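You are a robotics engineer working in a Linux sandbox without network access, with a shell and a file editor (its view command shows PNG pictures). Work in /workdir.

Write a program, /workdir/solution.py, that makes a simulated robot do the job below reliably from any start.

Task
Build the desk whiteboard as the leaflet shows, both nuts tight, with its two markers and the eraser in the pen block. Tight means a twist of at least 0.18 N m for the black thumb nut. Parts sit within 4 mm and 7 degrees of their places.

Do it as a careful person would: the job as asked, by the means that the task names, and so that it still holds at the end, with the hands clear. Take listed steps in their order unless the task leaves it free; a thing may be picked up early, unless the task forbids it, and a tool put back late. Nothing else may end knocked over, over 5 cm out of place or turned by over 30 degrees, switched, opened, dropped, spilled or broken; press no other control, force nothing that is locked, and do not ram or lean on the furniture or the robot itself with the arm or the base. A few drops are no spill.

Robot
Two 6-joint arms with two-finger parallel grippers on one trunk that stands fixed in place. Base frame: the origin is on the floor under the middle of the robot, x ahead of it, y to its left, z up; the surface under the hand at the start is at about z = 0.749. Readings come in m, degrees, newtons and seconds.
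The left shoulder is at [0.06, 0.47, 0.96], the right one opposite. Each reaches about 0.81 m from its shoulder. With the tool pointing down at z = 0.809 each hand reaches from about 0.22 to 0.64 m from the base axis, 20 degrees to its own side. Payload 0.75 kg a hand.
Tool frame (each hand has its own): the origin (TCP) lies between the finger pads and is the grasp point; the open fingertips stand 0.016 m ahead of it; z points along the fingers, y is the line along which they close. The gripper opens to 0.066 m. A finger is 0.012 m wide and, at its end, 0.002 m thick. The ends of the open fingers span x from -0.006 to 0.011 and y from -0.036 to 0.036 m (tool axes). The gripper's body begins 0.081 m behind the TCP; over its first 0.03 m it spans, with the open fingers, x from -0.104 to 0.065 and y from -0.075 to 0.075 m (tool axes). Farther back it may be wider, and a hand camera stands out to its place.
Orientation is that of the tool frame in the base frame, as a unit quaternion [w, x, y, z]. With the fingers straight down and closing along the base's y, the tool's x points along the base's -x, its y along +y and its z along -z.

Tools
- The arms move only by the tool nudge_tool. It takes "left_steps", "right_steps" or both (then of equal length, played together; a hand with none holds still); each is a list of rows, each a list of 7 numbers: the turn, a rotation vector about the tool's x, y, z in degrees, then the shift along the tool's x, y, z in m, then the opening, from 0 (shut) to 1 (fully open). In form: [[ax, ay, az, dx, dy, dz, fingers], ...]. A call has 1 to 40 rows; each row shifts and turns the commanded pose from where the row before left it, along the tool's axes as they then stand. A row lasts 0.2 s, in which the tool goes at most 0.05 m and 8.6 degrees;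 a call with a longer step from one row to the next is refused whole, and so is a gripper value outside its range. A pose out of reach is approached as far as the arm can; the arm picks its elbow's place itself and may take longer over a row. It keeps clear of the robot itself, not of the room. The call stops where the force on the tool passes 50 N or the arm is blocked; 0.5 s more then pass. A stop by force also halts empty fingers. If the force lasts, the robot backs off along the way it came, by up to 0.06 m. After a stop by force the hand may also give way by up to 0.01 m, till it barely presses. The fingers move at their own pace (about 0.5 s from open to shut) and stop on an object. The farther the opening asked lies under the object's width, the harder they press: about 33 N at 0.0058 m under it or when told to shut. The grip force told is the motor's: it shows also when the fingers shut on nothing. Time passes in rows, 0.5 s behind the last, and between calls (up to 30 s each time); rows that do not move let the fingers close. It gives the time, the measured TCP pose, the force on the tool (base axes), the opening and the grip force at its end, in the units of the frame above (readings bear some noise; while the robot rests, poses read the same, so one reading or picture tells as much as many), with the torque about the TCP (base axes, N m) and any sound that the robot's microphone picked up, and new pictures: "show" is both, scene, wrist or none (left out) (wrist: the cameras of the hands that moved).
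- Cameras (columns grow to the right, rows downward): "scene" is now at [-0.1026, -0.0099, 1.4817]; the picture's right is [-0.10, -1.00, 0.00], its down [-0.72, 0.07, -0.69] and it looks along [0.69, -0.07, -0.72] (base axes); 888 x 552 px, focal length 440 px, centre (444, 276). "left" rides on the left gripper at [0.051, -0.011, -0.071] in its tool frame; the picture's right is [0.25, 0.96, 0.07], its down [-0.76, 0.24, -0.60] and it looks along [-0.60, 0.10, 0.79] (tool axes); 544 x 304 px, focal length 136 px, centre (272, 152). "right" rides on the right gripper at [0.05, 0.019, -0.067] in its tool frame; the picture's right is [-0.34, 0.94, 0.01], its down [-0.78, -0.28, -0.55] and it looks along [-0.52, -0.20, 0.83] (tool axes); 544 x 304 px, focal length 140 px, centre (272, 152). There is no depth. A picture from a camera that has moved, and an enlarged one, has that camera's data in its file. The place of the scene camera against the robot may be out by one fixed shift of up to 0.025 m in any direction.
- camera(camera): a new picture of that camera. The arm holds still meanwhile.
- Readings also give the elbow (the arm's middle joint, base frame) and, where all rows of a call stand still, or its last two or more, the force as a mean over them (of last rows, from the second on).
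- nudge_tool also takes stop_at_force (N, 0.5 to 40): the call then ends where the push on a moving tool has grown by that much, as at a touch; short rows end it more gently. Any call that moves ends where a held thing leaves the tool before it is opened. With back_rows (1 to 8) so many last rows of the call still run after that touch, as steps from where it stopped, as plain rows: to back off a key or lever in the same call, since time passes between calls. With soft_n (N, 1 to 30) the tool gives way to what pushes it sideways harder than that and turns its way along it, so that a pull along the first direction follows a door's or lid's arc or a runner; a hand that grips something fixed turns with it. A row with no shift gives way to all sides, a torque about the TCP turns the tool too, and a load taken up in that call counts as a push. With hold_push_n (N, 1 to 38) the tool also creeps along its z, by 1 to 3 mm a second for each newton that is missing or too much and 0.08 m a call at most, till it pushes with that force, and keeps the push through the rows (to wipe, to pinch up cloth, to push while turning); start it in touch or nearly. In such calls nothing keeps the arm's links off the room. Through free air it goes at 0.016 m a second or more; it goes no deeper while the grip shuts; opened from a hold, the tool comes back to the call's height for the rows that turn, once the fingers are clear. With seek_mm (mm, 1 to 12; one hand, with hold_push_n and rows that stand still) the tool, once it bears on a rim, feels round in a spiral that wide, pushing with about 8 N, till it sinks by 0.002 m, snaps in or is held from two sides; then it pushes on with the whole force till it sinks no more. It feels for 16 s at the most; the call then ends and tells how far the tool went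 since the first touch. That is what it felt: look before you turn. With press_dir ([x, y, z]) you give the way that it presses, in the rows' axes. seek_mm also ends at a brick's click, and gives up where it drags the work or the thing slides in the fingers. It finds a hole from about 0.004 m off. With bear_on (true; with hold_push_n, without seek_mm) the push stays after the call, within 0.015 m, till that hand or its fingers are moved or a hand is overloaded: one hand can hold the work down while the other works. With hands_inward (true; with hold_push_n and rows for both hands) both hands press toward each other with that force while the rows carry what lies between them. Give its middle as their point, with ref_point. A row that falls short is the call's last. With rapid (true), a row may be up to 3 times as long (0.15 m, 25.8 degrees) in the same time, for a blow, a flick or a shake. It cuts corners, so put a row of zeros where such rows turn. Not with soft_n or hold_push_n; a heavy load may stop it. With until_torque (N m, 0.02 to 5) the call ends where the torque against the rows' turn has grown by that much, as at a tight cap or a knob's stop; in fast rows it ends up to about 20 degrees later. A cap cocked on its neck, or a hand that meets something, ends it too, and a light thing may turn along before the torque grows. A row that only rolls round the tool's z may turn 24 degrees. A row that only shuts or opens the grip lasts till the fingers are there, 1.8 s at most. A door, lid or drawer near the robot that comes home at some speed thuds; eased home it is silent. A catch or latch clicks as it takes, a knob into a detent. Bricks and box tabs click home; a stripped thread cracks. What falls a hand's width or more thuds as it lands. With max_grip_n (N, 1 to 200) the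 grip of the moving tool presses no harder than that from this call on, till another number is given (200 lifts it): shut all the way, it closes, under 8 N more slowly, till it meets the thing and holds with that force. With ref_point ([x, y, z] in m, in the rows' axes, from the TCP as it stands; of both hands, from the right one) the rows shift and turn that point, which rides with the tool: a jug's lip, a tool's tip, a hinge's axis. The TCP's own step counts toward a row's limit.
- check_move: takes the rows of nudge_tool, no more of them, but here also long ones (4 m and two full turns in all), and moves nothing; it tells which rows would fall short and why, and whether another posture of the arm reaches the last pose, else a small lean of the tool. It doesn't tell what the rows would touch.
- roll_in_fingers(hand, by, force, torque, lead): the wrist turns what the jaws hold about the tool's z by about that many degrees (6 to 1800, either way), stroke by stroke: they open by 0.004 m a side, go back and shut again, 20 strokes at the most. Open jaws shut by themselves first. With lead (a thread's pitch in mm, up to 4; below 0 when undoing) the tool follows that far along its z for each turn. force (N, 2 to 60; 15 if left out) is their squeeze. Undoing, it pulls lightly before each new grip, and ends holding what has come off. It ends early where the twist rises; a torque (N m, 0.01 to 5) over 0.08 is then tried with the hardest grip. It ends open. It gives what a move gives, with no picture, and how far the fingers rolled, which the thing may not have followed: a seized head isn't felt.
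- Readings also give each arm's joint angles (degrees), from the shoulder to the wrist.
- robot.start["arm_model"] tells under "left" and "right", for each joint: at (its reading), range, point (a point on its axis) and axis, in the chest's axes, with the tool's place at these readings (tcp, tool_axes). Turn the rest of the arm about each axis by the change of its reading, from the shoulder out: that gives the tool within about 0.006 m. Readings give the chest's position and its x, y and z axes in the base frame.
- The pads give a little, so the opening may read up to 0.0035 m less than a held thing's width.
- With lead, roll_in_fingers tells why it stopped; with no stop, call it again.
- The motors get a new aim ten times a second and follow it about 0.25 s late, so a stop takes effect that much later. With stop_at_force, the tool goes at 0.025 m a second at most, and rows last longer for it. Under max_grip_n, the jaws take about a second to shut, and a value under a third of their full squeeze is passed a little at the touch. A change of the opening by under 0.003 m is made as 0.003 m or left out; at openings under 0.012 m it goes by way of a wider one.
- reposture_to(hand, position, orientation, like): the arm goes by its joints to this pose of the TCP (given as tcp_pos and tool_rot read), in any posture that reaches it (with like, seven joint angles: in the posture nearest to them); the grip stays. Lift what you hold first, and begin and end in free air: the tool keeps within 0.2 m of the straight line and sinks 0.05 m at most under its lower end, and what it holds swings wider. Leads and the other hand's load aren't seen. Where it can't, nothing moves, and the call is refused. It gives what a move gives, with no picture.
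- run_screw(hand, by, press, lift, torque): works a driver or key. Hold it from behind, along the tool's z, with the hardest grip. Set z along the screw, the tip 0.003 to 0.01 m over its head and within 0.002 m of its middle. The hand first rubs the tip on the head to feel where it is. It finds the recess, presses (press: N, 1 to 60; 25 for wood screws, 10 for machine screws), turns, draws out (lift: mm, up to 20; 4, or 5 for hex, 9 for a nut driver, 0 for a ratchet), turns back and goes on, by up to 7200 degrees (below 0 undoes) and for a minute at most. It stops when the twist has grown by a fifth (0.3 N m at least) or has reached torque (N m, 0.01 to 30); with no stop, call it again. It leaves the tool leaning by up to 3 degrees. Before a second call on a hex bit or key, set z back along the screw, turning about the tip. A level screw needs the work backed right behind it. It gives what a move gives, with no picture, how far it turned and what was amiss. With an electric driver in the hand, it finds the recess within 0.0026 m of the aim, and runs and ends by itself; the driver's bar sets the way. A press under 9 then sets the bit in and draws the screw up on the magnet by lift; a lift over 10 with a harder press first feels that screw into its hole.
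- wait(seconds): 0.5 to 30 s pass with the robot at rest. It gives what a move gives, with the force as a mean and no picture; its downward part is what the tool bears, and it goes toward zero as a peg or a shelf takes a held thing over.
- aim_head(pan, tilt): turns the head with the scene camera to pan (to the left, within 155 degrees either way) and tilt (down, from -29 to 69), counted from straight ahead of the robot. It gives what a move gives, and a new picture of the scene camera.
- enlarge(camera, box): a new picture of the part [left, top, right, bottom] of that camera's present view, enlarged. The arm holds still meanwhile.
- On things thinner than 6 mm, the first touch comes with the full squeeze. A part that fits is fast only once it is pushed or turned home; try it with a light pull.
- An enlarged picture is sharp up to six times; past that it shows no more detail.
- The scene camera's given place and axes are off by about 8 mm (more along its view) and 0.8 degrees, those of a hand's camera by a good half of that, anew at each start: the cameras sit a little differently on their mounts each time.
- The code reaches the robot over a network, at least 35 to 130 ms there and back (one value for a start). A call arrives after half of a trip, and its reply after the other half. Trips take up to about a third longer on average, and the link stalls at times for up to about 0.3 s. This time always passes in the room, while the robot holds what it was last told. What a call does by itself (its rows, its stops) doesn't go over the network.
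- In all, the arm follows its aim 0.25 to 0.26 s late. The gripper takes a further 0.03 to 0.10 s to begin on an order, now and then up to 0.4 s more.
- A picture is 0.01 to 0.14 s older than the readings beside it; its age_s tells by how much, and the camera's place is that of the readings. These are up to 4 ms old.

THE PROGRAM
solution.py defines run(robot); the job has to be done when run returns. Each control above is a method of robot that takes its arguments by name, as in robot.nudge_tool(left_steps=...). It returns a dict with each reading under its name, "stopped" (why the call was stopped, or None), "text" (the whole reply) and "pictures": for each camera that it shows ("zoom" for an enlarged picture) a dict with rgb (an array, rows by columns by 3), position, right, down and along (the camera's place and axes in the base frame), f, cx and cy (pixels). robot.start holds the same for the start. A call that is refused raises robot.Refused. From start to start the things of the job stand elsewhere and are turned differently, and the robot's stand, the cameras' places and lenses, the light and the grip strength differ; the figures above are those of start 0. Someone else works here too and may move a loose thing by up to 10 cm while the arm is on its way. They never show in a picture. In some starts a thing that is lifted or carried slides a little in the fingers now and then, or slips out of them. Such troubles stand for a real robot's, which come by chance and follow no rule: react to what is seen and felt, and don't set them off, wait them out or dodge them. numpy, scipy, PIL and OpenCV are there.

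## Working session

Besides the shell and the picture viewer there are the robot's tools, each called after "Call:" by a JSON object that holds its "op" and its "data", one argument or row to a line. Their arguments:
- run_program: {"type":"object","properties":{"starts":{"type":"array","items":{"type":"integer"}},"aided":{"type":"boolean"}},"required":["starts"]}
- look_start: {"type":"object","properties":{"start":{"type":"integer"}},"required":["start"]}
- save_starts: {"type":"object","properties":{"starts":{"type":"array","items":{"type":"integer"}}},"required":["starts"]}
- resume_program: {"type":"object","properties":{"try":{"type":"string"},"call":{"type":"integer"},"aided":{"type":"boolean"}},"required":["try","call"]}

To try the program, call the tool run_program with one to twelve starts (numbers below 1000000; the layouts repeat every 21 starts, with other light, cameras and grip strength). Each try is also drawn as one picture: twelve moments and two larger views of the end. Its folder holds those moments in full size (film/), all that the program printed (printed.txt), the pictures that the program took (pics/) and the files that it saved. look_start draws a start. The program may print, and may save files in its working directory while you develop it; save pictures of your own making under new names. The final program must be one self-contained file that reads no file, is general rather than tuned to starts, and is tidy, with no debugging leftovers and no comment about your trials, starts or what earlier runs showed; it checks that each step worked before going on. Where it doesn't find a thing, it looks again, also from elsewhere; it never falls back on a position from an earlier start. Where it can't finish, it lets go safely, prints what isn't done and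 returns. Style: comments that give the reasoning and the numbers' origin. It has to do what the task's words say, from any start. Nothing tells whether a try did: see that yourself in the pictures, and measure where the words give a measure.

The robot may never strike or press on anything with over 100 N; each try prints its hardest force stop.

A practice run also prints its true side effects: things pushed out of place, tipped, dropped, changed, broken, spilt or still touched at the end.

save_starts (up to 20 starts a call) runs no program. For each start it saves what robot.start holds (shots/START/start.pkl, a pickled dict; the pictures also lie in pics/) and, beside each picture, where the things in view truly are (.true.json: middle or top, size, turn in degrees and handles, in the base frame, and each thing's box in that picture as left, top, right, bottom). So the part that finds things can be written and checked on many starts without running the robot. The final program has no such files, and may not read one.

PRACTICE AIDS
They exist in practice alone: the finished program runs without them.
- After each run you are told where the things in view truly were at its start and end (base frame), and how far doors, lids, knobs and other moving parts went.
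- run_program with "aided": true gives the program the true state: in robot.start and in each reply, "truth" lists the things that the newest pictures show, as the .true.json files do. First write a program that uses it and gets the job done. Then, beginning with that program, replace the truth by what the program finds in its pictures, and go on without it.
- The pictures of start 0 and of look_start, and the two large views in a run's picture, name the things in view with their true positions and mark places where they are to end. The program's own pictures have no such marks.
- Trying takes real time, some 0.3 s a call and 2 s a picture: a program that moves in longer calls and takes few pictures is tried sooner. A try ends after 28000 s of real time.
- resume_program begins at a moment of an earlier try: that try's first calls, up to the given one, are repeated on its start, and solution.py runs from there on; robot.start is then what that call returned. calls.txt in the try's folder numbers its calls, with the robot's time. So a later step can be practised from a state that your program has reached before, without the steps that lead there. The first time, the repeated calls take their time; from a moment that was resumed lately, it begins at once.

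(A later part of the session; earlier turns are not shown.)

View /workdir/v/p.png

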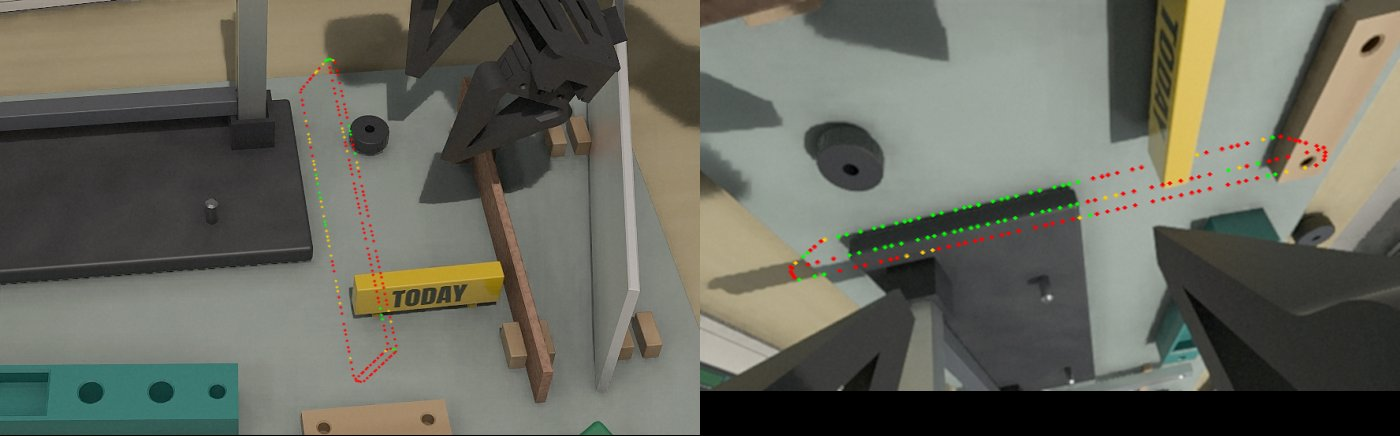

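```bash
cd /workdir && sed -n 1,199p src/g_finding.py; grep 'search' runs/026_start88/out.txt | head -22 | cut -c1-140; cat det.sh; cat exp/det*.py | head -70
```

```text
# ----------------------------------------------------------------------------
# Finding things. Every way in which a part can lie on the desk is tried at
# every spot of its colour; the edges in the picture then pick among these.
# ----------------------------------------------------------------------------
# Ranges of log(red / green), log(blue / green) and log(green), less those of the framing board in the
# same picture, which takes out the light and the camera's cast. Twice as wide as the spread in pictures.
COLOURS = {"post": (0.03, 0.22, -0.32, 0.12, -3, 0.5), "rail": (0.02, 0.12, 0.04, 0.2, -1.4, -0.3),
           "cork": (0.2, 0.55, -0.75, -0.2, -1.5, 0), "panel": (0.02, 0.15, -0.08, 0.12, -0.6, 0.8),
           "bar": (0.02, 0.15, 0.015, 0.12, -0.8, 0.3), "sign": (0.05, 0.5, -4, -0.55, -1.2, 0.7),
           "block": (-3, -0.4, -0.14, 0.4, -1.4, 0.4), "eraser": (-3, -0.4, -1.5, -0.14, -1.2, 0.4),
           "nut": (-0.02, 0.17, -0.02, 0.22, -3, -0.7), "blue marker": (-1.2, 0.2, 0.55, 2, -1.8, -0.3),
           "red marker": (0.7, 2.5, -1.6, 0.4, -2.2, -0.6)}
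STANDING, LYING, UPSIDE_DOWN, ON_END = np.eye(3), ry(90 * DEG), ry(math.pi), rx(90 * DEG)
# The faces that a part may rest on, each with the turn (degrees) after which it looks the same again.
RESTS = {post_shape: [(STANDING, 90), (LYING, 360)], rail_shape: [(STANDING, 180)],
         cork_shape: [(STANDING, 180), (LYING, 180)], panel_shape: [(STANDING, 180), (LYING, 180)],
         bar_shape: [(STANDING, 180), (LYING, 180)], sign_shape: [(STANDING, 180), (LYING, 360)],
         nut_shape: [(STANDING, 1), (LYING, 360)], block_shape: [(STANDING, 180), (LYING, 360)],
         marker_shape: [(STANDING, 1), (LYING, 360)], eraser_shape: [(STANDING, 180), (LYING, 360), (ON_END, 360)]}
# Turns that hardly change a part's outline: a close look at groove, holes, pegs, collar or felt tells them apart.
LOOKALIKES = {post_shape: [rz(k * 90 * DEG) for k in (1, 2, 3)], rail_shape: [LYING], sign_shape: [UPSIDE_DOWN],
              nut_shape: [UPSIDE_DOWN], block_shape: [rz(math.pi), UPSIDE_DOWN, rx(math.pi)],
              eraser_shape: [LYING, UPSIDE_DOWN, LYING.T]}
DESK = (-300, 170, -480, 480)      # where parts may lie (x0, x1, y0, y1): 10 cm round the board, or to the desk's edge


def plain_post_shape(shape):
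    """A post without its groove, whose many lines would fit any long edge."""
    shape.box(0, 0, 0, POST_BODY, 18, 18)
    shape.rod(0, 0, POST_BODY, POST_LENGTH, 3, rings=())


def tones(rgb):
    red, green, blue = np.moveaxis(np.log(rgb + 8), -1, 0)
    return np.stack([red - green, blue - green, green], -1)


def hull_corners(T, hull):
    return apply(T, hull[:3] + hull[3:] * np.array(list(itertools.product(SIDES, repeat=3))))


def core(part):
    """The box of a part that has its colour: its body, or a marker's cap."""
    return part.shape.hulls[int(part.recipe is marker_shape)]


def turn_per_mm(hull):
    """The turns about a box's axes that move its corners by 1 mm."""
    return np.minimum(1 / np.hypot(hull[[4, 5, 3]], hull[[5, 3, 4]]), 0.06)


class Clues:
    """The colours and edges in a picture, outside of the things that are known already."""

    BINS = 12
    SIDES = unit(np.array([v for v in itertools.product((-3, -1, 1, 3), repeat=3) if np.abs(v).sum() < 6]))

    def __init__(self, cell, picture, known):
        self.picture, eye = picture, picture.camera.T[:3, 3]
        spots = cell.spot(*np.mgrid[-210:100:15, -370:380:15, 1:2].reshape(3, -1))
        spots = spots[picture.shows(spots) & unhidden(eye, spots, known)]
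        if len(spots) > 25:
            picture.camera.cast = np.median(tones(picture.sample(picture.project(spots)[0])), axis=0)
        self.tones = tones(cv2.blur(picture.smooth, (3, 3))) - picture.camera.cast
        self.covered = np.pad(np.zeros(picture.size[::-1] - 2, np.uint8), 1, constant_values=2)
        for body in known:
            for hull in body.shape.hulls[body in (cell.board, cell.foot):]:      # parts may lie on their plates
                uv, depth = picture.project(hull_corners(body.T, grown(hull, 0.7)))
                if depth.min() > 10:
                    cv2.fillConvexPoly(self.covered, cv2.convexHull(np.rint(uv).astype(np.int32)), 1 + (body is not cell.board))
        self.distances = None

    def edge_distances(self):
        """For each direction of an edge, how far every pixel is from one."""
        if self.distances is None:
            image = cv2.GaussianBlur(self.picture.smooth, (0, 0), 0.8)
            dx, dy = (cv2.Sobel(image, cv2.CV_32F, *order) for order in ((1, 0), (0, 1)))
            limit = 8 * (3.5 + 2.5 * self.picture.grain)
            found = cv2.Canny((8 * dx).astype(np.int16), (8 * dy).astype(np.int16), limit, 2 * limit, L2gradient=True)
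            v, u = np.nonzero(found & (self.covered < 2))
            slope = np.angle(-((dx[v, u] + 1j * dy[v, u]) ** 2).sum(1)) / (2 * math.pi) * self.BINS
            self.distances = np.zeros((self.BINS,) + found.shape, np.float32)
            for k in range(self.BINS):
                near = np.abs((slope - k + self.BINS / 2) % self.BINS - self.BINS / 2) < 0.95
                plain = np.ones_like(found)
                plain[v[near], u[near]] = 0
                self.distances[k] = cv2.distanceTransform(plain, cv2.DIST_L2, 3)
        return self.distances

    def pixels(self, q):
        lens, depth = self.picture, np.maximum(q[2], 1)
        u, v = (np.clip(float(lens.f) * q[k] / depth + float(lens.centre[k] + 0.5), 0, lens.size[k] - 1).astype(np.int32)
                for k in (0, 1))
        return v * int(lens.size[0]) + u

    def in_camera(self, T, points, shift=1):
        C = (inverse(self.picture.camera.T) @ T)[:, :3].astype(np.float32)
        return C.transpose(1, 0, 2) @ np.column_stack([points, np.full(len(points), shift)]).T.astype(np.float32)

    def colour_map(self, part):
        """1 where a pixel has the part's colour, -1 where it has another, 0 where something known is in the way."""
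        limits = np.array(COLOURS[part.name], float)
        match = cv2.inRange(self.tones, limits[::2], limits[1::2])
        match = cv2.morphologyEx(cv2.medianBlur(match, 3), cv2.MORPH_CLOSE, np.ones((7, 7), np.uint8))
        return np.where(self.covered, 0, np.where(match, 1, -1)).astype(np.int8).ravel()

    def colour(self, colours, T, points):
        return colours[self.pixels(self.in_camera(T, points))].mean(1)

    def edges(self, T, pieces, shown, blur):
        """For each pose, how much more often than by chance these edge pieces have an edge within about blur mm."""
        q, d = self.in_camera(T, pieces[:, :3]), self.in_camera(T, pieces[:, 3:6], 0)
        across = np.array([d[i] * q[j] - d[j] * q[i] for i, j in ((1, 2), (2, 0), (0, 1))])
        q += across * (pieces[:, 7].astype(np.float32) / np.sqrt((across * across).sum(0) + 1e-6))
        k = (np.arctan2(-across[0], across[1]) * (self.BINS / math.pi) + (self.BINS + 0.5)).astype(np.int32) % self.BINS
        pixels = self.pixels(q)
        off = self.edge_distances().reshape(self.BINS, -1)[k, pixels] / (float(blur * self.picture.f) / np.maximum(q[2], 1) + 0.5)
        side = (np.einsum("nji,nj->ni", T[:, :3, :3], self.picture.camera.T[:3, 3] - T[:, :3, 3]) @ self.SIDES.T).argmax(1)
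        return ((1 / (1 + off ** 2) ** 2 - 0.25) * (shown[side] & (self.covered.ravel()[pixels] < 2))).mean(1)

    def resting_poses(self, cell, part, colours, area, R, period):
        """Poses on a grid over the area, fine enough for no edge to be more than about 2 mm off."""
        hull, found = core(part), []
        xy = np.mgrid[area[0]:area[1]:3.0, area[2]:area[3]:3.0].reshape(2, -1).T
        on_plate, on_board = ((np.abs(xy - b.shape.hulls[0, :2] / cell.scale) < b.shape.hulls[0, 3:5] / cell.scale).all(1)
                              for b in (cell.foot, cell.board))
        middles = cell.spot(*xy.T, PLATE * on_plate + BOARD * (on_board - 1.0))
        middles += EZ * ((hull[:3] - part.shape.corners) @ R[2]).max()
        middles = middles[colours[self.pixels(self.in_camera(np.eye(4)[None], middles))[0]] >= 0]
        ends = hull[:3] + np.outer((-0.8, -0.3, 0.3, 0.8), hull[3:] * (np.arange(3) == hull[3:].argmax()))
        for yaw in np.arange(0, period * DEG, 4 / np.linalg.norm((R * hull[3:])[:2])):
            T = poses(middles - rz(yaw) @ R @ hull[:3], np.broadcast_to(rz(yaw) @ R, (len(middles), 3, 3)))
            found.append(T[self.colour(colours, T, ends) > 0.2].astype(np.float32))
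        return np.vstack(found)

    def candidates(self, cell, part, area):
        """For each face that the part may rest on, level or leaning: the few poses that the picture favours most."""
        hull, colours = core(part), self.colour_map(part)
        pieces = made(plain_post_shape, cell.scale).pieces if part.recipe is post_shape else part.shape.pieces
        taken = joined([boxes_of([b for b in cell.resting() if b is not cell.board]),
                        placed(cell.board.T, surroundings(cell.scale)[1:5])])
        inside = hull[:3] + hull[3:] * RANDOM.uniform(-0.8, 0.8, (24, 3))
        odds = 1 / np.sqrt(pieces[:, 14])
        pieces = pieces[RANDOM.choice(len(pieces), 200, p=odds / odds.sum())]
        shown = np.array([~part.shape.hides(1e4 * side, pieces[:, :3], -0.06) for side in self.SIDES]) | (pieces[:, 7] != 0)
        for R, period in RESTS[part.recipe]:
            T = self.resting_poses(cell, part, colours, area, R, period)
            globals().get("COUNTS", []).append(len(T))  #DEV
            if not len(T):
                continue
            for few, keep in ((30, 10000), (120, 1500)):
                score = [self.edges(T[k:k + 2000], pieces[:few], shown[:, :few], 3.5) for k in range(0, len(T), 2000)]
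                T = T[np.argsort(-np.concatenate(score))[:keep]]
            T = T[clearance(placed(T, hull[None]), taken, 1) > -5]
            for leaning in (0, 1) if len(T) else ():
                T = self.apart(T.astype(float), part, 3, 24)
                steps = np.r_[1, 1, 0, turn_per_mm(hull) * np.maximum(np.abs(R[2]), 1.5 * leaning)]
                for blur in (4, 4, 3, 3, 3, 2, 2, 1.5, 1.5)[4 - 4 * leaning:]:
                    move = RANDOM.normal(size=(16, len(T), 6)) * steps * 0.45 * blur * (RANDOM.random((16, len(T), 6)) < 0.6)
                    move[0] = 0
                    turn = Rotation.from_rotvec(move[..., 3:].reshape(-1, 3)).as_matrix().reshape(16, -1, 3, 3)
                    tried = shifted(T @ poses(hull[:3] - turn @ hull[:3], turn), move[..., :3]).reshape(-1, 4, 4)
                    score = self.edges(tried, pieces, shown, blur) + 0.1 * self.colour(colours, tried, inside)
                    T = tried.reshape(16, -1, 4, 4)[score.reshape(16, -1).argmax(0), range(len(T))]
                T = T[np.argsort(-score.reshape(16, -1).max(0))]
                yield R is not STANDING, leaning, self.apart(T, part, 5, 4)

    @staticmethod
    def apart(T, part, by, count):
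        spots, kept = T[:, :3, :3] @ part.shape.corners.T + T[:, :3, 3:], []
        left = np.arange(len(T))
        while len(left) and len(kept) < count:
            kept.append(left[0])
            left = left[np.linalg.norm(spots[left] - spots[left[0]], axis=1).max(1) > by]
        return T[kept]


def come_to_rest(cell, part, eye):
    """One picture leaves the distance open: slide the part along the line of sight till something bears it."""
    floors = cell.scale * spans((-200, -105, 335, 365, 0, 4), (-195, -181, -210, -130, 0, 5))      # of the holders
    bearers = placed(cell.board.T, np.vstack([surroundings(cell.scale)[0], cell.board.shape.hulls[[0, 5, 6]],
                                              cell.foot.shape.hulls[0], floors]))
    T = shifted(np.tile(part.T, (200, 1, 1)), np.linspace(-30, 30, 200)[:, None] * unit(part.middle - eye))
    free = np.flatnonzero(clearance(placed(T, part.shape.hulls), bearers, 2) > -0.15)
    if len(free):
        part.T = T[free[-1]]


def depth_doubt(body, eye, mm):
    """Covariance of a shift along the line of sight."""
    sight = np.r_[mm * unit(body.middle - eye.T[:3, 3]), 0, 0, 0]
    return np.outer(sight, sight)


def best_pose(part, guesses, pictures, others, prior, tries=4):
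    """Fit the part from each of the guesses, and leave it at the best; prior(part) is the doubt of a guess."""
    results = []
[14 t12 w21 c3]   search block m 56.6 s 0.81 True  [-160.    7.   14.] up [-0. -0.  1.]
[14 t12 w21 c3]   search blue marker m 11.8 s 0.74 True  [-121.  349.   60.] up [0. 0. 1.]
[14 t12 w22 c4]   search red marker m 11.3 s 0.67 True  [-186.  349.   60.] up [0. 0. 1.]
[14 t12 w22 c4]   search cork m 0.0 s 0.00 False lean [  0. 350.  18.] up [0. 0. 1.]
[14 t12 w23 c5]   search panel m 29.8 s 0.83 True  [ -61. -335.   53.] up [0. 0. 1.]
[14 t12 w25 c6]   search eraser m 15.8 s 0.70 True lean [-237. -296.   14.] up [-0.16 -0.01  0.99]
[14 t12 w25 c7]   search sign m 18.9 s 0.80 True  [-105. -214.   18.] up [-0. -0.  1.]
[14 t12 w26 c8]   search bar m 44.0 s 0.76 True  [-47. 192.  16.] up [-0. -0.  1.]
[14 t12 w27 c9]   search rail m 31.9 s 0.64 True  [-66. 235.  17.] up [-0. -0.  1.]
[14 t12 w29 c10]   search rail m 31.3 s 0.61 True  [-52. 282.  17.] up [-0. -0.  1.]
[14 t12 w30 c11]   search post m 42.3 s 0.80 True  [-41. 349. 108.] up [0. 0. 1.]
[14 t12 w31 c12]   search post m 36.8 s 0.77 True  [ 39. 323. 109.] up [-0. -0.  1.]
[14 t12 w32 c12]   search nut m 10.3 s 0.79 True  [  32. -201.    7.] up [-0. -0.  1.]
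[14 t12 w32 c13]   search nut m 8.6 s 0.63 True  [-237.  -48.   -1.] up [ 0. -0.  1.]
[14 t12 w33 c14]   search cork m 0.0 s 0.00 False lean [  0. 350.  18.] up [0. 0. 1.]
[88 t128 w167 c27]   search cork m 1.2 s 0.54 False lean [ -75. -275.   17.] up [-0.07 -0.43  0.9 ]
[94 t134 w177 c28]   search cork m 0.0 s 0.00 False lean [ -75. -275.   17.] up [-0.07 -0.43  0.9 ]
[100 t144 w187 c30]   search cork m 3.1 s 0.62 True lean [-101. -164.   23.] up [ 0.01 -0.05  1.  ]
[107 t150 w200 c31]   search cork m 9.4 s 0.21 False lean [-301.  -84.    9.] up [0.7  0.08 0.71]
[164 t217 w303 c38]   search cork m 9.6 s 0.18 False lean [-302.  -89.   12.] up [0.71 0.07 0.7 ]
[222 t278 w407 c46]   search cork m 18.8 s 0.23 False lean [-302. -228.   12.] up [0.7  0.11 0.7 ]
[292 t365 w585 c59]   search cork m 5.4 s 0.41 False  [-297.  -97.   -6.] up [0.99 0.13 0.  ]
export OMP_NUM_THREADS=1; (python3 exp/det1.py $(seq 42 51) > /tmp/a.txt 2>&1 & python3 exp/det1.py $(seq 52 61) > /tmp/b.txt 2>&1; wait); cat /tmp/a.txt /tmp/b.txt
exec(open('/workdir/exp/col.py').read())
def compare(c,TR,part):
    F=true_pose([t for t in TR if 'foot' in t['name']][0]);name=part.name
    T=[t for t in TR if KIND.get(t['name'])==name.split()[-1] and (' ' not in name or name in t['name'])]
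    m=apply(inverse(c.board.T),part.middle)
    d,t=min([(norm(apply(inverse(F),np.array(t['centre'])*1e3)-m),k) for k,t in enumerate(T)]+[(999,-1)])
    A=inverse(c.board.T)@part.T;tilt=math.acos(min(1,A[2,2]))/DEG
    dy=(heading(A)-heading(inverse(F)@true_pose(T[t])))/DEG if T else 0;per=360 if name in('post','block') else 1 if name[-3:] in('nut','ker') else 180;dy=(dy+per/2)%per-per/2
    return d,tilt,T[t]['tilt'] if T else 0,dy
for n in map(int,sys.argv[1:]):
    c,s,L=cell_of(n);TR=truth(s,L);E0=c.eye.local;c.parts=[];d=pdata([l for l in L if l['name']=='aim_head'][0]);sc=c.scale;c.rescale(.97);c.eye.T=camera_pose(d);S=[]
    c.robot.say=lambda *a:S.append(a[2]) if 'search' in a[0] else None
    M=mosaic_of(L);g=Picture(tagged(L,'tiles')[0],c.eye).grain;M['rgb']=np.clip(cv2.GaussianBlur(M['rgb'].astype('f4'),(0,0),.5)+RANDOM.normal(size=M['rgb'].shape)*g*.85,0,255)
    c.snap=lambda cam:Picture(d,cam);panorama=lambda c:Picture(M,c.eye);t0=time.time();first_look(c);c.rescale(sc);out=[]
    for part,txt in zip(c.parts,S):
        dd,tilt,tt,dy=compare(c,TR,part)
        if dd>5 or abs(tilt-tt)>5 or abs(dy)>5 and tt<20 or not part.found: out.append('%s%s d%.0f tilt%.0f/%d yaw%.0f %s'%('NO '*(not part.found),part.name,dd,tilt,tt,dy,txt))
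    pickle.dump([(p.name,p.local,p.found,p.sways) for p in c.parts],open('/workdir/data/scene%d.pkl'%(n%21),'wb'))
    c.robot.say=lambda *a:out.append(str(a)) if 'gone' in a[0] else None;t1=time.time();look_over(c,panorama(c))
    print(n,'%.0f+%.0fs'%(t1-t0,time.time()-t1),'g%.1f/%.1f'%(g,panorama(c).grain),tw(E0,c.eye.local)[:3].round(1),' | '.join(out),flush=True)
exec(open('/workdir/exp/col.py').read())
for n in map(int,sys.argv[1:]):
    c,s,L=cell_of(n);M=mosaic_of(L);g=Picture(tagged(L,'tiles')[0],c.eye).grain;M['rgb']=np.clip(cv2.GaussianBlur(M['rgb'][:,:900].astype('f4'),(0,0),.5)+RANDOM.normal(size=(828,900,3))*g*.85,0,255)
    p=Picture(M,c.eye);ref=[b for b in c.parts if b.name=='post'];TT=[b.T for b in ref];c.robot.say=lambda *a:0;out=[]
    Fit([p],c.things()[:2],c.things(),{c.eye:doubt_about(c.eye,c.foot.T,spread(1,.3))},spacing=6)
    for rep in range(3):
        for b in ref: b.found=False
        for b in ref:
            search(c,b,p,(-170,170,180,520));e=min((tw(t,b.T) for t in TT),key=lambda x:norm(x[:3]))
            out.append('%.0f'%LAST[0]+('' if norm(e[:3])<6 else '(BAD %.0f)'%norm(e[:3]))+('' if abs(e[5])<10 else '(y)'))
    print(n,*out,flush=True)
exec(open('/workdir/exp/col.py').read())
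for n in map(int,sys.argv[1:]):
    c,s,L=cell_of(n);E0=c.eye.local;c.parts=[];d=pdata([l for l in L if l['name']=='aim_head'][0]);sc=c.scale;c.rescale(.97);c.eye.T=camera_pose(d);c.robot.say=lambda *a:print(*a[1:],end=' ')
    c.snap=lambda cam:Picture(d,cam);t0=time.time()
    try: find_board(c)
    except Setback as e: print(n,e);continue
    c.rescale(sc);a=tw(E0,c.eye.local);P=[Picture(x,c.eye) for x in tagged(L,'tiles')]
    f=Fit(P,c.things(),c.things(),{c.eye:doubt_about(c.eye,c.foot.T,spread(2,.5))},spacing=6)
    A={(t['name'],tuple(t['centre'])) for t in truth(s,L) if t['name'] in KIND}
    print(n,'%.1fs'%(time.time()-t0),a[:3],tw(E0,c.eye.local)[:3],'%.2f'%f.support()[0],len(A),[round(s[h+'_tcp_pos'][2],2) for h in('left','right')])
```

```bash
cd /workdir && ls shots | tr '\n' ' '; ls shots/5 shots/5/pics; cat exp/col.py | head -40; cat exp/dev.py; sed -n 95,244p src/b_fitting.py
```

```text
0 1 10 11 12 14 15 16 17 18 19 2 21 22 3 34 4 5 6 7 8 9 shots/5:
pics
start.pkl

shots/5/pics:
000_left.json
000_left.png
000_left.true.json
000_right.json
000_right.png
000_right.true.json
000_scene.json
000_scene.png
000_scene.true.json
exec(open('/workdir/exp/dev.py').read())
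class Fake:
    def say(s,*a): print(*a)
    def fitlog(s,*a,**k): pass
    tag=''
def cell_of(n):
    d='/workdir/data/col/%d'%n;s,L=load(d);R=Fake();R.start=s
    class U(pickle.Unpickler):
        def persistent_load(_,k): return R if k=='robot' else globals()[k]
    c=U(open(glob.glob(d+'/state_cal*')[0],'rb')).load();c.rescale(c.scale)
    return c,s,L
def tagged(L,tag): return [pdata(l) for l in L if l['tag']==tag and l['pics']]
def mosaic_of(L,down=2):
    P=tagged(L,'mosaic');rgb=np.hstack([np.vstack([p['rgb'] for p in P[3*i:3*i+3]]) for i in range(4)])
    d=dict(P[0]);d['rgb']=cv2.resize(rgb,None,fx=1/down,fy=1/down,interpolation=cv2.INTER_AREA)
    for k in('f','cx','cy'): d[k]/=down
    return d
import sys,glob,json,pickle,time,os
sys.path.insert(0,'/workdir/src');sys.path.insert(0,'/workdir/exp')
from plot import panel,grid
for _f in sorted(glob.glob('/workdir/src/[a-k]_*.py')): exec(compile(open(_f).read(),_f,'exec'))
np.set_printoptions(precision=2,suppress=True,linewidth=200)
def load(d):
    s,L=pickle.load(open(d+'/log.pkl','rb'))
    F=[f for f in sorted(glob.glob(d+'/pics/*.png')) if '/000_' not in f]
    for l in L:
        for c in sorted(l['pics']):
            l['pics'][c]['file']=F.pop(0); assert c in l['pics'][c]['file']
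    return s,L
def pdata(l):
    p=dict(list(l['pics'].values())[0]);p['rgb']=cv2.imread(p['file'])[...,::-1];return p
def camT(p):
    u,_,v=np.linalg.svd(np.array([p['right'],p['down'],p['along']]).T);return pose(np.array(p['position'])*1000,u@v)
def truth(s,L):
    T=[]
    for r in [s]+[l['r'] for l in L]:
        for t in r.get('truth',[]):
            if 'size' in t and not any(t['name']==u['name'] and t['centre']==u['centre'] for u in T): T.append(t)
    return T
def draw(fit,pic,k=1,gamma=0.7):
    im=np.clip(255*(pic.rgb[...,::-1]/255.)**gamma,0,255).astype(np.uint8);im=cv2.resize(im,None,fx=k,fy=k,interpolation=cv2.INTER_CUBIC)
    for p in fit.probes:
        if p.picture is pic:
            for uv,a in zip(p.uv,p.agreement()):
                cv2.circle(im,tuple(int(x) for x in np.rint(((uv+.5)*k-.5)*8)),8,(0,255,0) if a>.5 else (0,200,255) if a>.2 else (0,0,255),-1,cv2.LINE_AA,3)
    return im
def rect(pic,T,x0,x1,y0,y1,z,k=6,step=10):
    # view of plane z (frame T): x up, y left
    Y,X=np.meshgrid(np.arange(y1,y0,-1/k),np.arange(x1,x0,-1/k))
    uv,_=pic.project(apply(T,np.stack([X,Y,X*0+z],-1)))
    im=cv2.remap(pic.rgb[...,::-1],uv.astype('f4'),None,cv2.INTER_CUBIC);im=np.clip(255*(np.clip(im,0,255)/255.)**0.6,0,255).astype(np.uint8)
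    for x in range(int(x0//step*step),int(x1)+1,step):
        cv2.putText(im,str(x),(0,int((x1-x)*k)),0,.33,(255,255,0))
        for y in range(int(y0//step*step),int(y1)+1,step): cv2.circle(im,(int((y1-y)*k),int((x1-x)*k)),1,(0,0,255),-1)
    for y in range(int(y0//step*step),int(y1)+1,step): cv2.putText(im,str(y),(int((y1-y)*k)-8,10),0,.33,(255,255,0))
    return im
RUNS={int(d.split('start')[1]):d for d in glob.glob('/workdir/runs/00[89]_*')}
def scene_run(n):
    s,L=load(RUNS[n]);T=truth(s,L);f=[t for t in T if 'foot' in t['name']][0];sc=[t for t in T if 'framing' in t['name']][0]['size'][0]/.76
    F=pose([f['centre'][0]*1000,f['centre'][1]*1000,f['foot_top_z'][0]*1000],rz((f['yaw']+90)*DEG))
    P=[l for l in L if l['pics']];cam=Body('scene',None,camT(pdata(P[0])))
    return sc,F,T,cam,[Picture(pdata(l),cam) for l in P]
exec(open('/workdir/exp/devrun.py').read())
    """For each edge piece in a picture: the picture's edges that lie across from it."""

    CANDIDATES = 7

    def __init__(self, picture, body, others, free, spacing):
        self.picture, self.body = picture, body
        self.points, self.along, half, self.weight = edge_pieces(picture, body, others, spacing)
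        C = picture.camera.T
        self.uv, depth = picture.project(self.points)
        ahead = picture.project(self.points + 0.1 * self.along)[0] - self.uv
        self.half = np.minimum(half * np.linalg.norm(ahead, axis=1) / 0.1, 7.0)
        self.tangent = unit(ahead)
        self.normal = self.tangent @ np.array([[0.0, 1.0], [-1.0, 0.0]])
        tilt = ((self.uv - picture.centre) * self.normal).sum(1) / picture.f
        pull = (np.column_stack([self.normal, -tilt]) * (picture.f / depth)[:, None]) @ C[:3, :3].T
        self.facing = unit(pull) @ body.T[:3, :3]
        self.jacobian = np.zeros((len(pull), 6 * len(free)))
        for k, node in enumerate(free):
            sign = (node in body.chain()) - (node in picture.camera.chain())
            lever = self.points - node.T[:3, 3]
            self.jacobian[:, 6 * k:6 * k + 6] = sign * np.hstack([pull, np.cross(lever, pull)])

    def search(self, reach):
        reach = int(min(max(reach, 4), 70)) + 4
        steps = np.arange(-reach - 1, reach + 2.0)
        taps = np.linspace(-1, 1, 7)[:, None, None] * (self.half[:, None] * self.tangent)
        uv = (self.uv + taps)[:, :, None] + steps[:, None] * self.normal[:, None]
        profile = self.picture.sample(uv).mean(0)
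        slope = np.linalg.norm(profile[:, 2:] - profile[:, :-2], axis=2)
        before, here, after = slope[:, 2:-4], slope[:, 3:-3], slope[:, 4:-2]
        # Edges of things are sharp and shadows soft: only what stands out of its surroundings counts.
        sharp = (here - 0.8 * np.minimum(slope[:, :-6], slope[:, 6:])) / self.picture.grain
        sharp = np.where((here > before) & (here >= after), sharp, 0) ** 2
        trust = sharp / (sharp + 2.5 * (4 / (1 + self.half))[:, None])
        offset = steps[4:-4] + 0.5 * (before - after) / np.minimum(before + after - 2 * here, -1e-6)
        best = np.argsort(-trust * np.exp(-0.7 * (steps[4:-4] / reach) ** 2), axis=1)[:, :self.CANDIDATES]
        self.offsets = np.clip(np.take_along_axis(offset, best, 1), -reach, reach)
        self.trust = np.take_along_axis(trust, best, 1)

    def crowding(self):
        """How many of the body's edges fall together in the picture at each piece."""
        apart = self.uv[:, None] - self.uv
        along, across = (np.einsum("nmi,ni->nm", apart, axis) for axis in (self.tangent, self.normal))
        near = np.exp(-np.minimum((along / 14) ** 2 + (across / 1.8) ** 2, 30)) * (self.tangent @ self.tangent.T) ** 8
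        own = np.linalg.norm(np.cross(self.points[:, None] - self.points, self.along[:, None]), axis=2) < 0.7
        return near.sum(1) / (near * own).sum(1)

    def agreement(self, blur=0.9):
        return (self.trust * np.exp(-0.5 * (self.offsets / blur) ** 2)).max(1)


def best_twists(probes, mean, cov, tries):
    """The twists that lay most edge pieces on edges: annealed soft matching from several guesses."""
    J, weight, offsets, trust = (np.concatenate([getattr(p, name) for p in probes]).astype(np.float32)
                                 for name in ("jacobian", "weight", "offsets", "trust"))
    information, root = np.linalg.inv(cov), np.linalg.cholesky(cov)
    wander = np.sqrt(((J @ cov) * J).sum(1)).astype(np.float32)
    fine = np.full(len(J), 0.8, np.float32)

    def matches(moves, blur):
        return trust.T * np.exp(-0.5 * np.minimum(((offsets.T - moves[:, None]) / blur) ** 2, 40))

    def settled(x, blurs):
        for blur in blurs:
            like = matches(x.astype(np.float32) @ J.T, blur)
            total = like.sum(1) + 1e-9
            aim = (like * offsets.T).sum(1) / total
            grip = (weight * total / (total + STRAY) / blur ** 2).astype(float)
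            H = (J.T * grip[:, None, :]) @ J + information
            x = np.linalg.solve(H, ((grip * aim) @ J + information @ mean)[..., None])[..., 0]
        score = np.log1p(matches(x.astype(np.float32) @ J.T, fine).max(1) / STRAY) @ weight
        score = score - 0.5 * (((x - mean) @ information) * (x - mean)).sum(1)
        return score.max(), x[score.argmax()], H[score.argmax()]

    def most_promising(guesses, blur, count):
        table = np.log1p(matches(np.arange(-80, 81, dtype=np.float32)[:, None], blur).max(1) / STRAY)
        few = np.arange(0, len(J), 1 + len(J) // 700)
        cells = np.clip(np.rint(guesses @ J[few].T).astype(int) + 80, 0, 160)
        return guesses[np.argsort(-(table[cells, few] @ weight[few]))[:count]]

    best = settled(np.zeros((1, len(mean))), [fine * k for k in (1.9, 1.25, 1)])
    for again in range(4 if tries > 1 else 0):
        guesses = mean + RANDOM.normal(size=((10 if again else 100) * tries, len(mean))) @ root.T
        if again:
            # Several bodies are seldom all guessed right at once: keep some as they are, and try the others anew.
            kept = np.repeat(RANDOM.random((len(guesses), len(mean) // 6)) < 0.5, 6, axis=1)
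            guesses = np.where(kept, best[1], guesses)[~kept.all(1)]
        coarse = np.clip((0.3, 0.15, 0.08, 0.15)[again] * wander, 1.2, 9)
        blurs = [np.maximum(coarse * k, 0.9) for k in (1.3, 1, 1, 0.7, 0.7, 0.5, 0.35, 0.25, 0.15)] + [fine] * 2
        best = max(best, settled(most_promising(guesses, coarse, tries), blurs), key=lambda found: found[0])
    globals().get("SCORES", []).append(best[0])  #DEV
    return best[1], np.linalg.inv(best[2])


class Fit:
    """Moves the bodies in priors ({body: covariance}) till the shapes of seen match the pictures."""

    def __init__(self, pictures, seen, others, priors, tries=12, rounds=3, spacing=9.0):
        self.free = list(priors)
        begin = [node.local.copy() for node in self.free]
        cov = np.zeros((6 * len(priors), 6 * len(priors)))
        for k, node in enumerate(self.free):
            cov[6 * k:6 * k + 6, 6 * k:6 * k + 6] = priors[node]
        self.cov = cov
        pairs = [(p, b) for p in pictures for b in seen
                 if not priors or set(priors) & (set(b.chain()) ^ set(p.camera.chain()))]
        for n in range(rounds + 1):
            probes = [Probes(p, b, others, self.free, spacing) for p, b in pairs]
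            self.probes = [p for p in probes if len(p.uv)]
            wander = [np.sqrt(((p.jacobian @ cov) * p.jacobian).sum(1)).max() for p in self.probes]
            # While the first guess is far off, its linear picture of the matter is too: search twice.
            wide = tries > 1 and (n == 0 or n == 1 and rounds > 2 and max(wander, default=0) > 10)
            for p, w in zip(self.probes, wander):
                p.search(2.5 * w / (1 + 2 * n) if wide else 4)
            if n == rounds or not self.probes or not self.free:
                break
            mean = np.concatenate([twist_between(node.T, (node.parent.T if node.parent else np.eye(4)) @ T)
                                   for node, T in zip(self.free, begin)])
            if wide and n:
                x, self.cov = best_twists(self.probes, 0 * mean, cov / 9, tries)
            else:
                x, self.cov = best_twists(self.probes, mean, cov, tries if wide else 1)
            for k, node in sorted(enumerate(self.free), key=lambda item: -len(item[1].chain())):
                node.T = twisted(node.T, x[6 * k:6 * k + 6])

    def support(self, body=None, camera=None):
        """The share of the edge pieces that lie on an edge, and their number."""
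        probes = [p for p in self.probes if body in (None, p.body) and camera in (None, p.picture.camera)]
        if not probes:
            return 0.0, 0
        weight = np.concatenate([p.weight for p in probes])
        return float(np.concatenate([p.agreement() for p in probes]) @ weight / weight.sum()), len(weight)

    def least_support(self, body):
        """The same share along the body's weakest axis: a bar that has slid lengthwise is off at its ends alone."""
        good, total = np.full(3, 0.8), np.full(3, 1.6)      # an axis that hardly shows counts as a half
        for p in self.probes:
            if p.body is body:
                good += (p.agreement() * p.weight) @ p.facing ** 2
                total += p.weight @ p.facing ** 2
        return float((good / total).min())

    def merit(self, body=None, chance=0.35):
        """How many more of the edge pieces lie on an edge than would by chance."""
        return float(sum((p.agreement() - chance) @ (p.weight / p.crowding())
                         for p in self.probes if body in (None, p.body)))

    def covariance(self, node):
        k = 6 * self.free.index(node)
        return self.cov[k:k + 6, k:k + 6]
```

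Call:
{"op": "save_starts", "data": {
  "starts": [88,200,201,202,203,204,205,206,207,208,210,211,212,213,214,215,216,217,218,219]
}}

```text
shots/88: start.pkl, pics/000_scene.true.json, pics/000_right.true.json, pics/000_left.true.json
shots/200: start.pkl, pics/000_scene.true.json, pics/000_right.true.json, pics/000_left.true.json
shots/201: start.pkl, pics/000_scene.true.json, pics/000_right.true.json, pics/000_left.true.json
shots/202: start.pkl, pics/000_scene.true.json, pics/000_right.true.json, pics/000_left.true.json
shots/203: start.pkl, pics/000_scene.true.json, pics/000_right.true.json, pics/000_left.true.json
shots/204: start.pkl, pics/000_scene.true.json, pics/000_right.true.json, pics/000_left.true.json
shots/205: start.pkl, pics/000_scene.true.json, pics/000_right.true.json, pics/000_left.true.json
shots/206: start.pkl, pics/000_scene.true.json, pics/000_right.true.json, pics/000_left.true.json
shots/207: start.pkl, pics/000_scene.true.json, pics/000_right.true.json, pics/000_left.true.json
shots/208: start.pkl, pics/000_scene.true.json, pics/000_right.true.json, pics/000_left.true.json
shots/210: start.pkl, pics/000_scene.true.json, pics/000_right.true.json, pics/000_left.true.json
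shots/211: start.pkl, pics/000_scene.true.json, pics/000_right.true.json, pics/000_left.true.json
shots/212: start.pkl, pics/000_scene.true.json, pics/000_right.true.json, pics/000_left.true.json
shots/213: start.pkl, pics/000_scene.true.json, pics/000_right.true.json, pics/000_left.true.json
shots/214: start.pkl, pics/000_scene.true.json, pics/000_right.true.json, pics/000_left.true.json
shots/215: start.pkl, pics/000_scene.true.json, pics/000_right.true.json, pics/000_left.true.json
shots/216: start.pkl, pics/000_scene.true.json, pics/000_right.true.json, pics/000_left.true.json
shots/217: start.pkl, pics/000_scene.true.json, pics/000_right.true.json, pics/000_left.true.json
shots/218: start.pkl, pics/000_scene.true.json, pics/000_right.true.json, pics/000_left.true.json
shots/219: start.pkl, pics/000_scene.true.json, pics/000_right.true.json, pics/000_left.true.json
```

Call:
{"op": "save_starts", "data": {
  "starts": [220,221,222,224,225,226,227,228,229,231,232,233,234,235,236,237,238,239,240,241]
}}

```text
shots/220: start.pkl, pics/000_scene.true.json, pics/000_right.true.json, pics/000_left.true.json
shots/221: start.pkl, pics/000_scene.true.json, pics/000_right.true.json, pics/000_left.true.json
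shots/222: start.pkl, pics/000_scene.true.json, pics/000_right.true.json, pics/000_left.true.json
shots/224: start.pkl, pics/000_scene.true.json, pics/000_right.true.json, pics/000_left.true.json
shots/225: start.pkl, pics/000_scene.true.json, pics/000_right.true.json, pics/000_left.true.json
shots/226: start.pkl, pics/000_scene.true.json, pics/000_right.true.json, pics/000_left.true.json
shots/227: start.pkl, pics/000_scene.true.json, pics/000_right.true.json, pics/000_left.true.json
shots/228: start.pkl, pics/000_scene.true.json, pics/000_right.true.json, pics/000_left.true.json
shots/229: start.pkl, pics/000_scene.true.json, pics/000_right.true.json, pics/000_left.true.json
shots/231: start.pkl, pics/000_scene.true.json, pics/000_right.true.json, pics/000_left.true.json
shots/232: start.pkl, pics/000_scene.true.json, pics/000_right.true.json, pics/000_left.true.json
shots/233: start.pkl, pics/000_scene.true.json, pics/000_right.true.json, pics/000_left.true.json
shots/234: start.pkl, pics/000_scene.true.json, pics/000_right.true.json, pics/000_left.true.json
shots/235: start.pkl, pics/000_scene.true.json, pics/000_right.true.json, pics/000_left.true.json
shots/236: start.pkl, pics/000_scene.true.json, pics/000_right.true.json, pics/000_left.true.json
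shots/237: start.pkl, pics/000_scene.true.json, pics/000_right.true.json, pics/000_left.true.json
shots/238: start.pkl, pics/000_scene.true.json, pics/000_right.true.json, pics/000_left.true.json
shots/239: start.pkl, pics/000_scene.true.json, pics/000_right.true.json, pics/000_left.true.json
shots/240: start.pkl, pics/000_scene.true.json, pics/000_right.true.json, pics/000_left.true.json
shots/241: start.pkl, pics/000_scene.true.json, pics/000_right.true.json, pics/000_left.true.json
```

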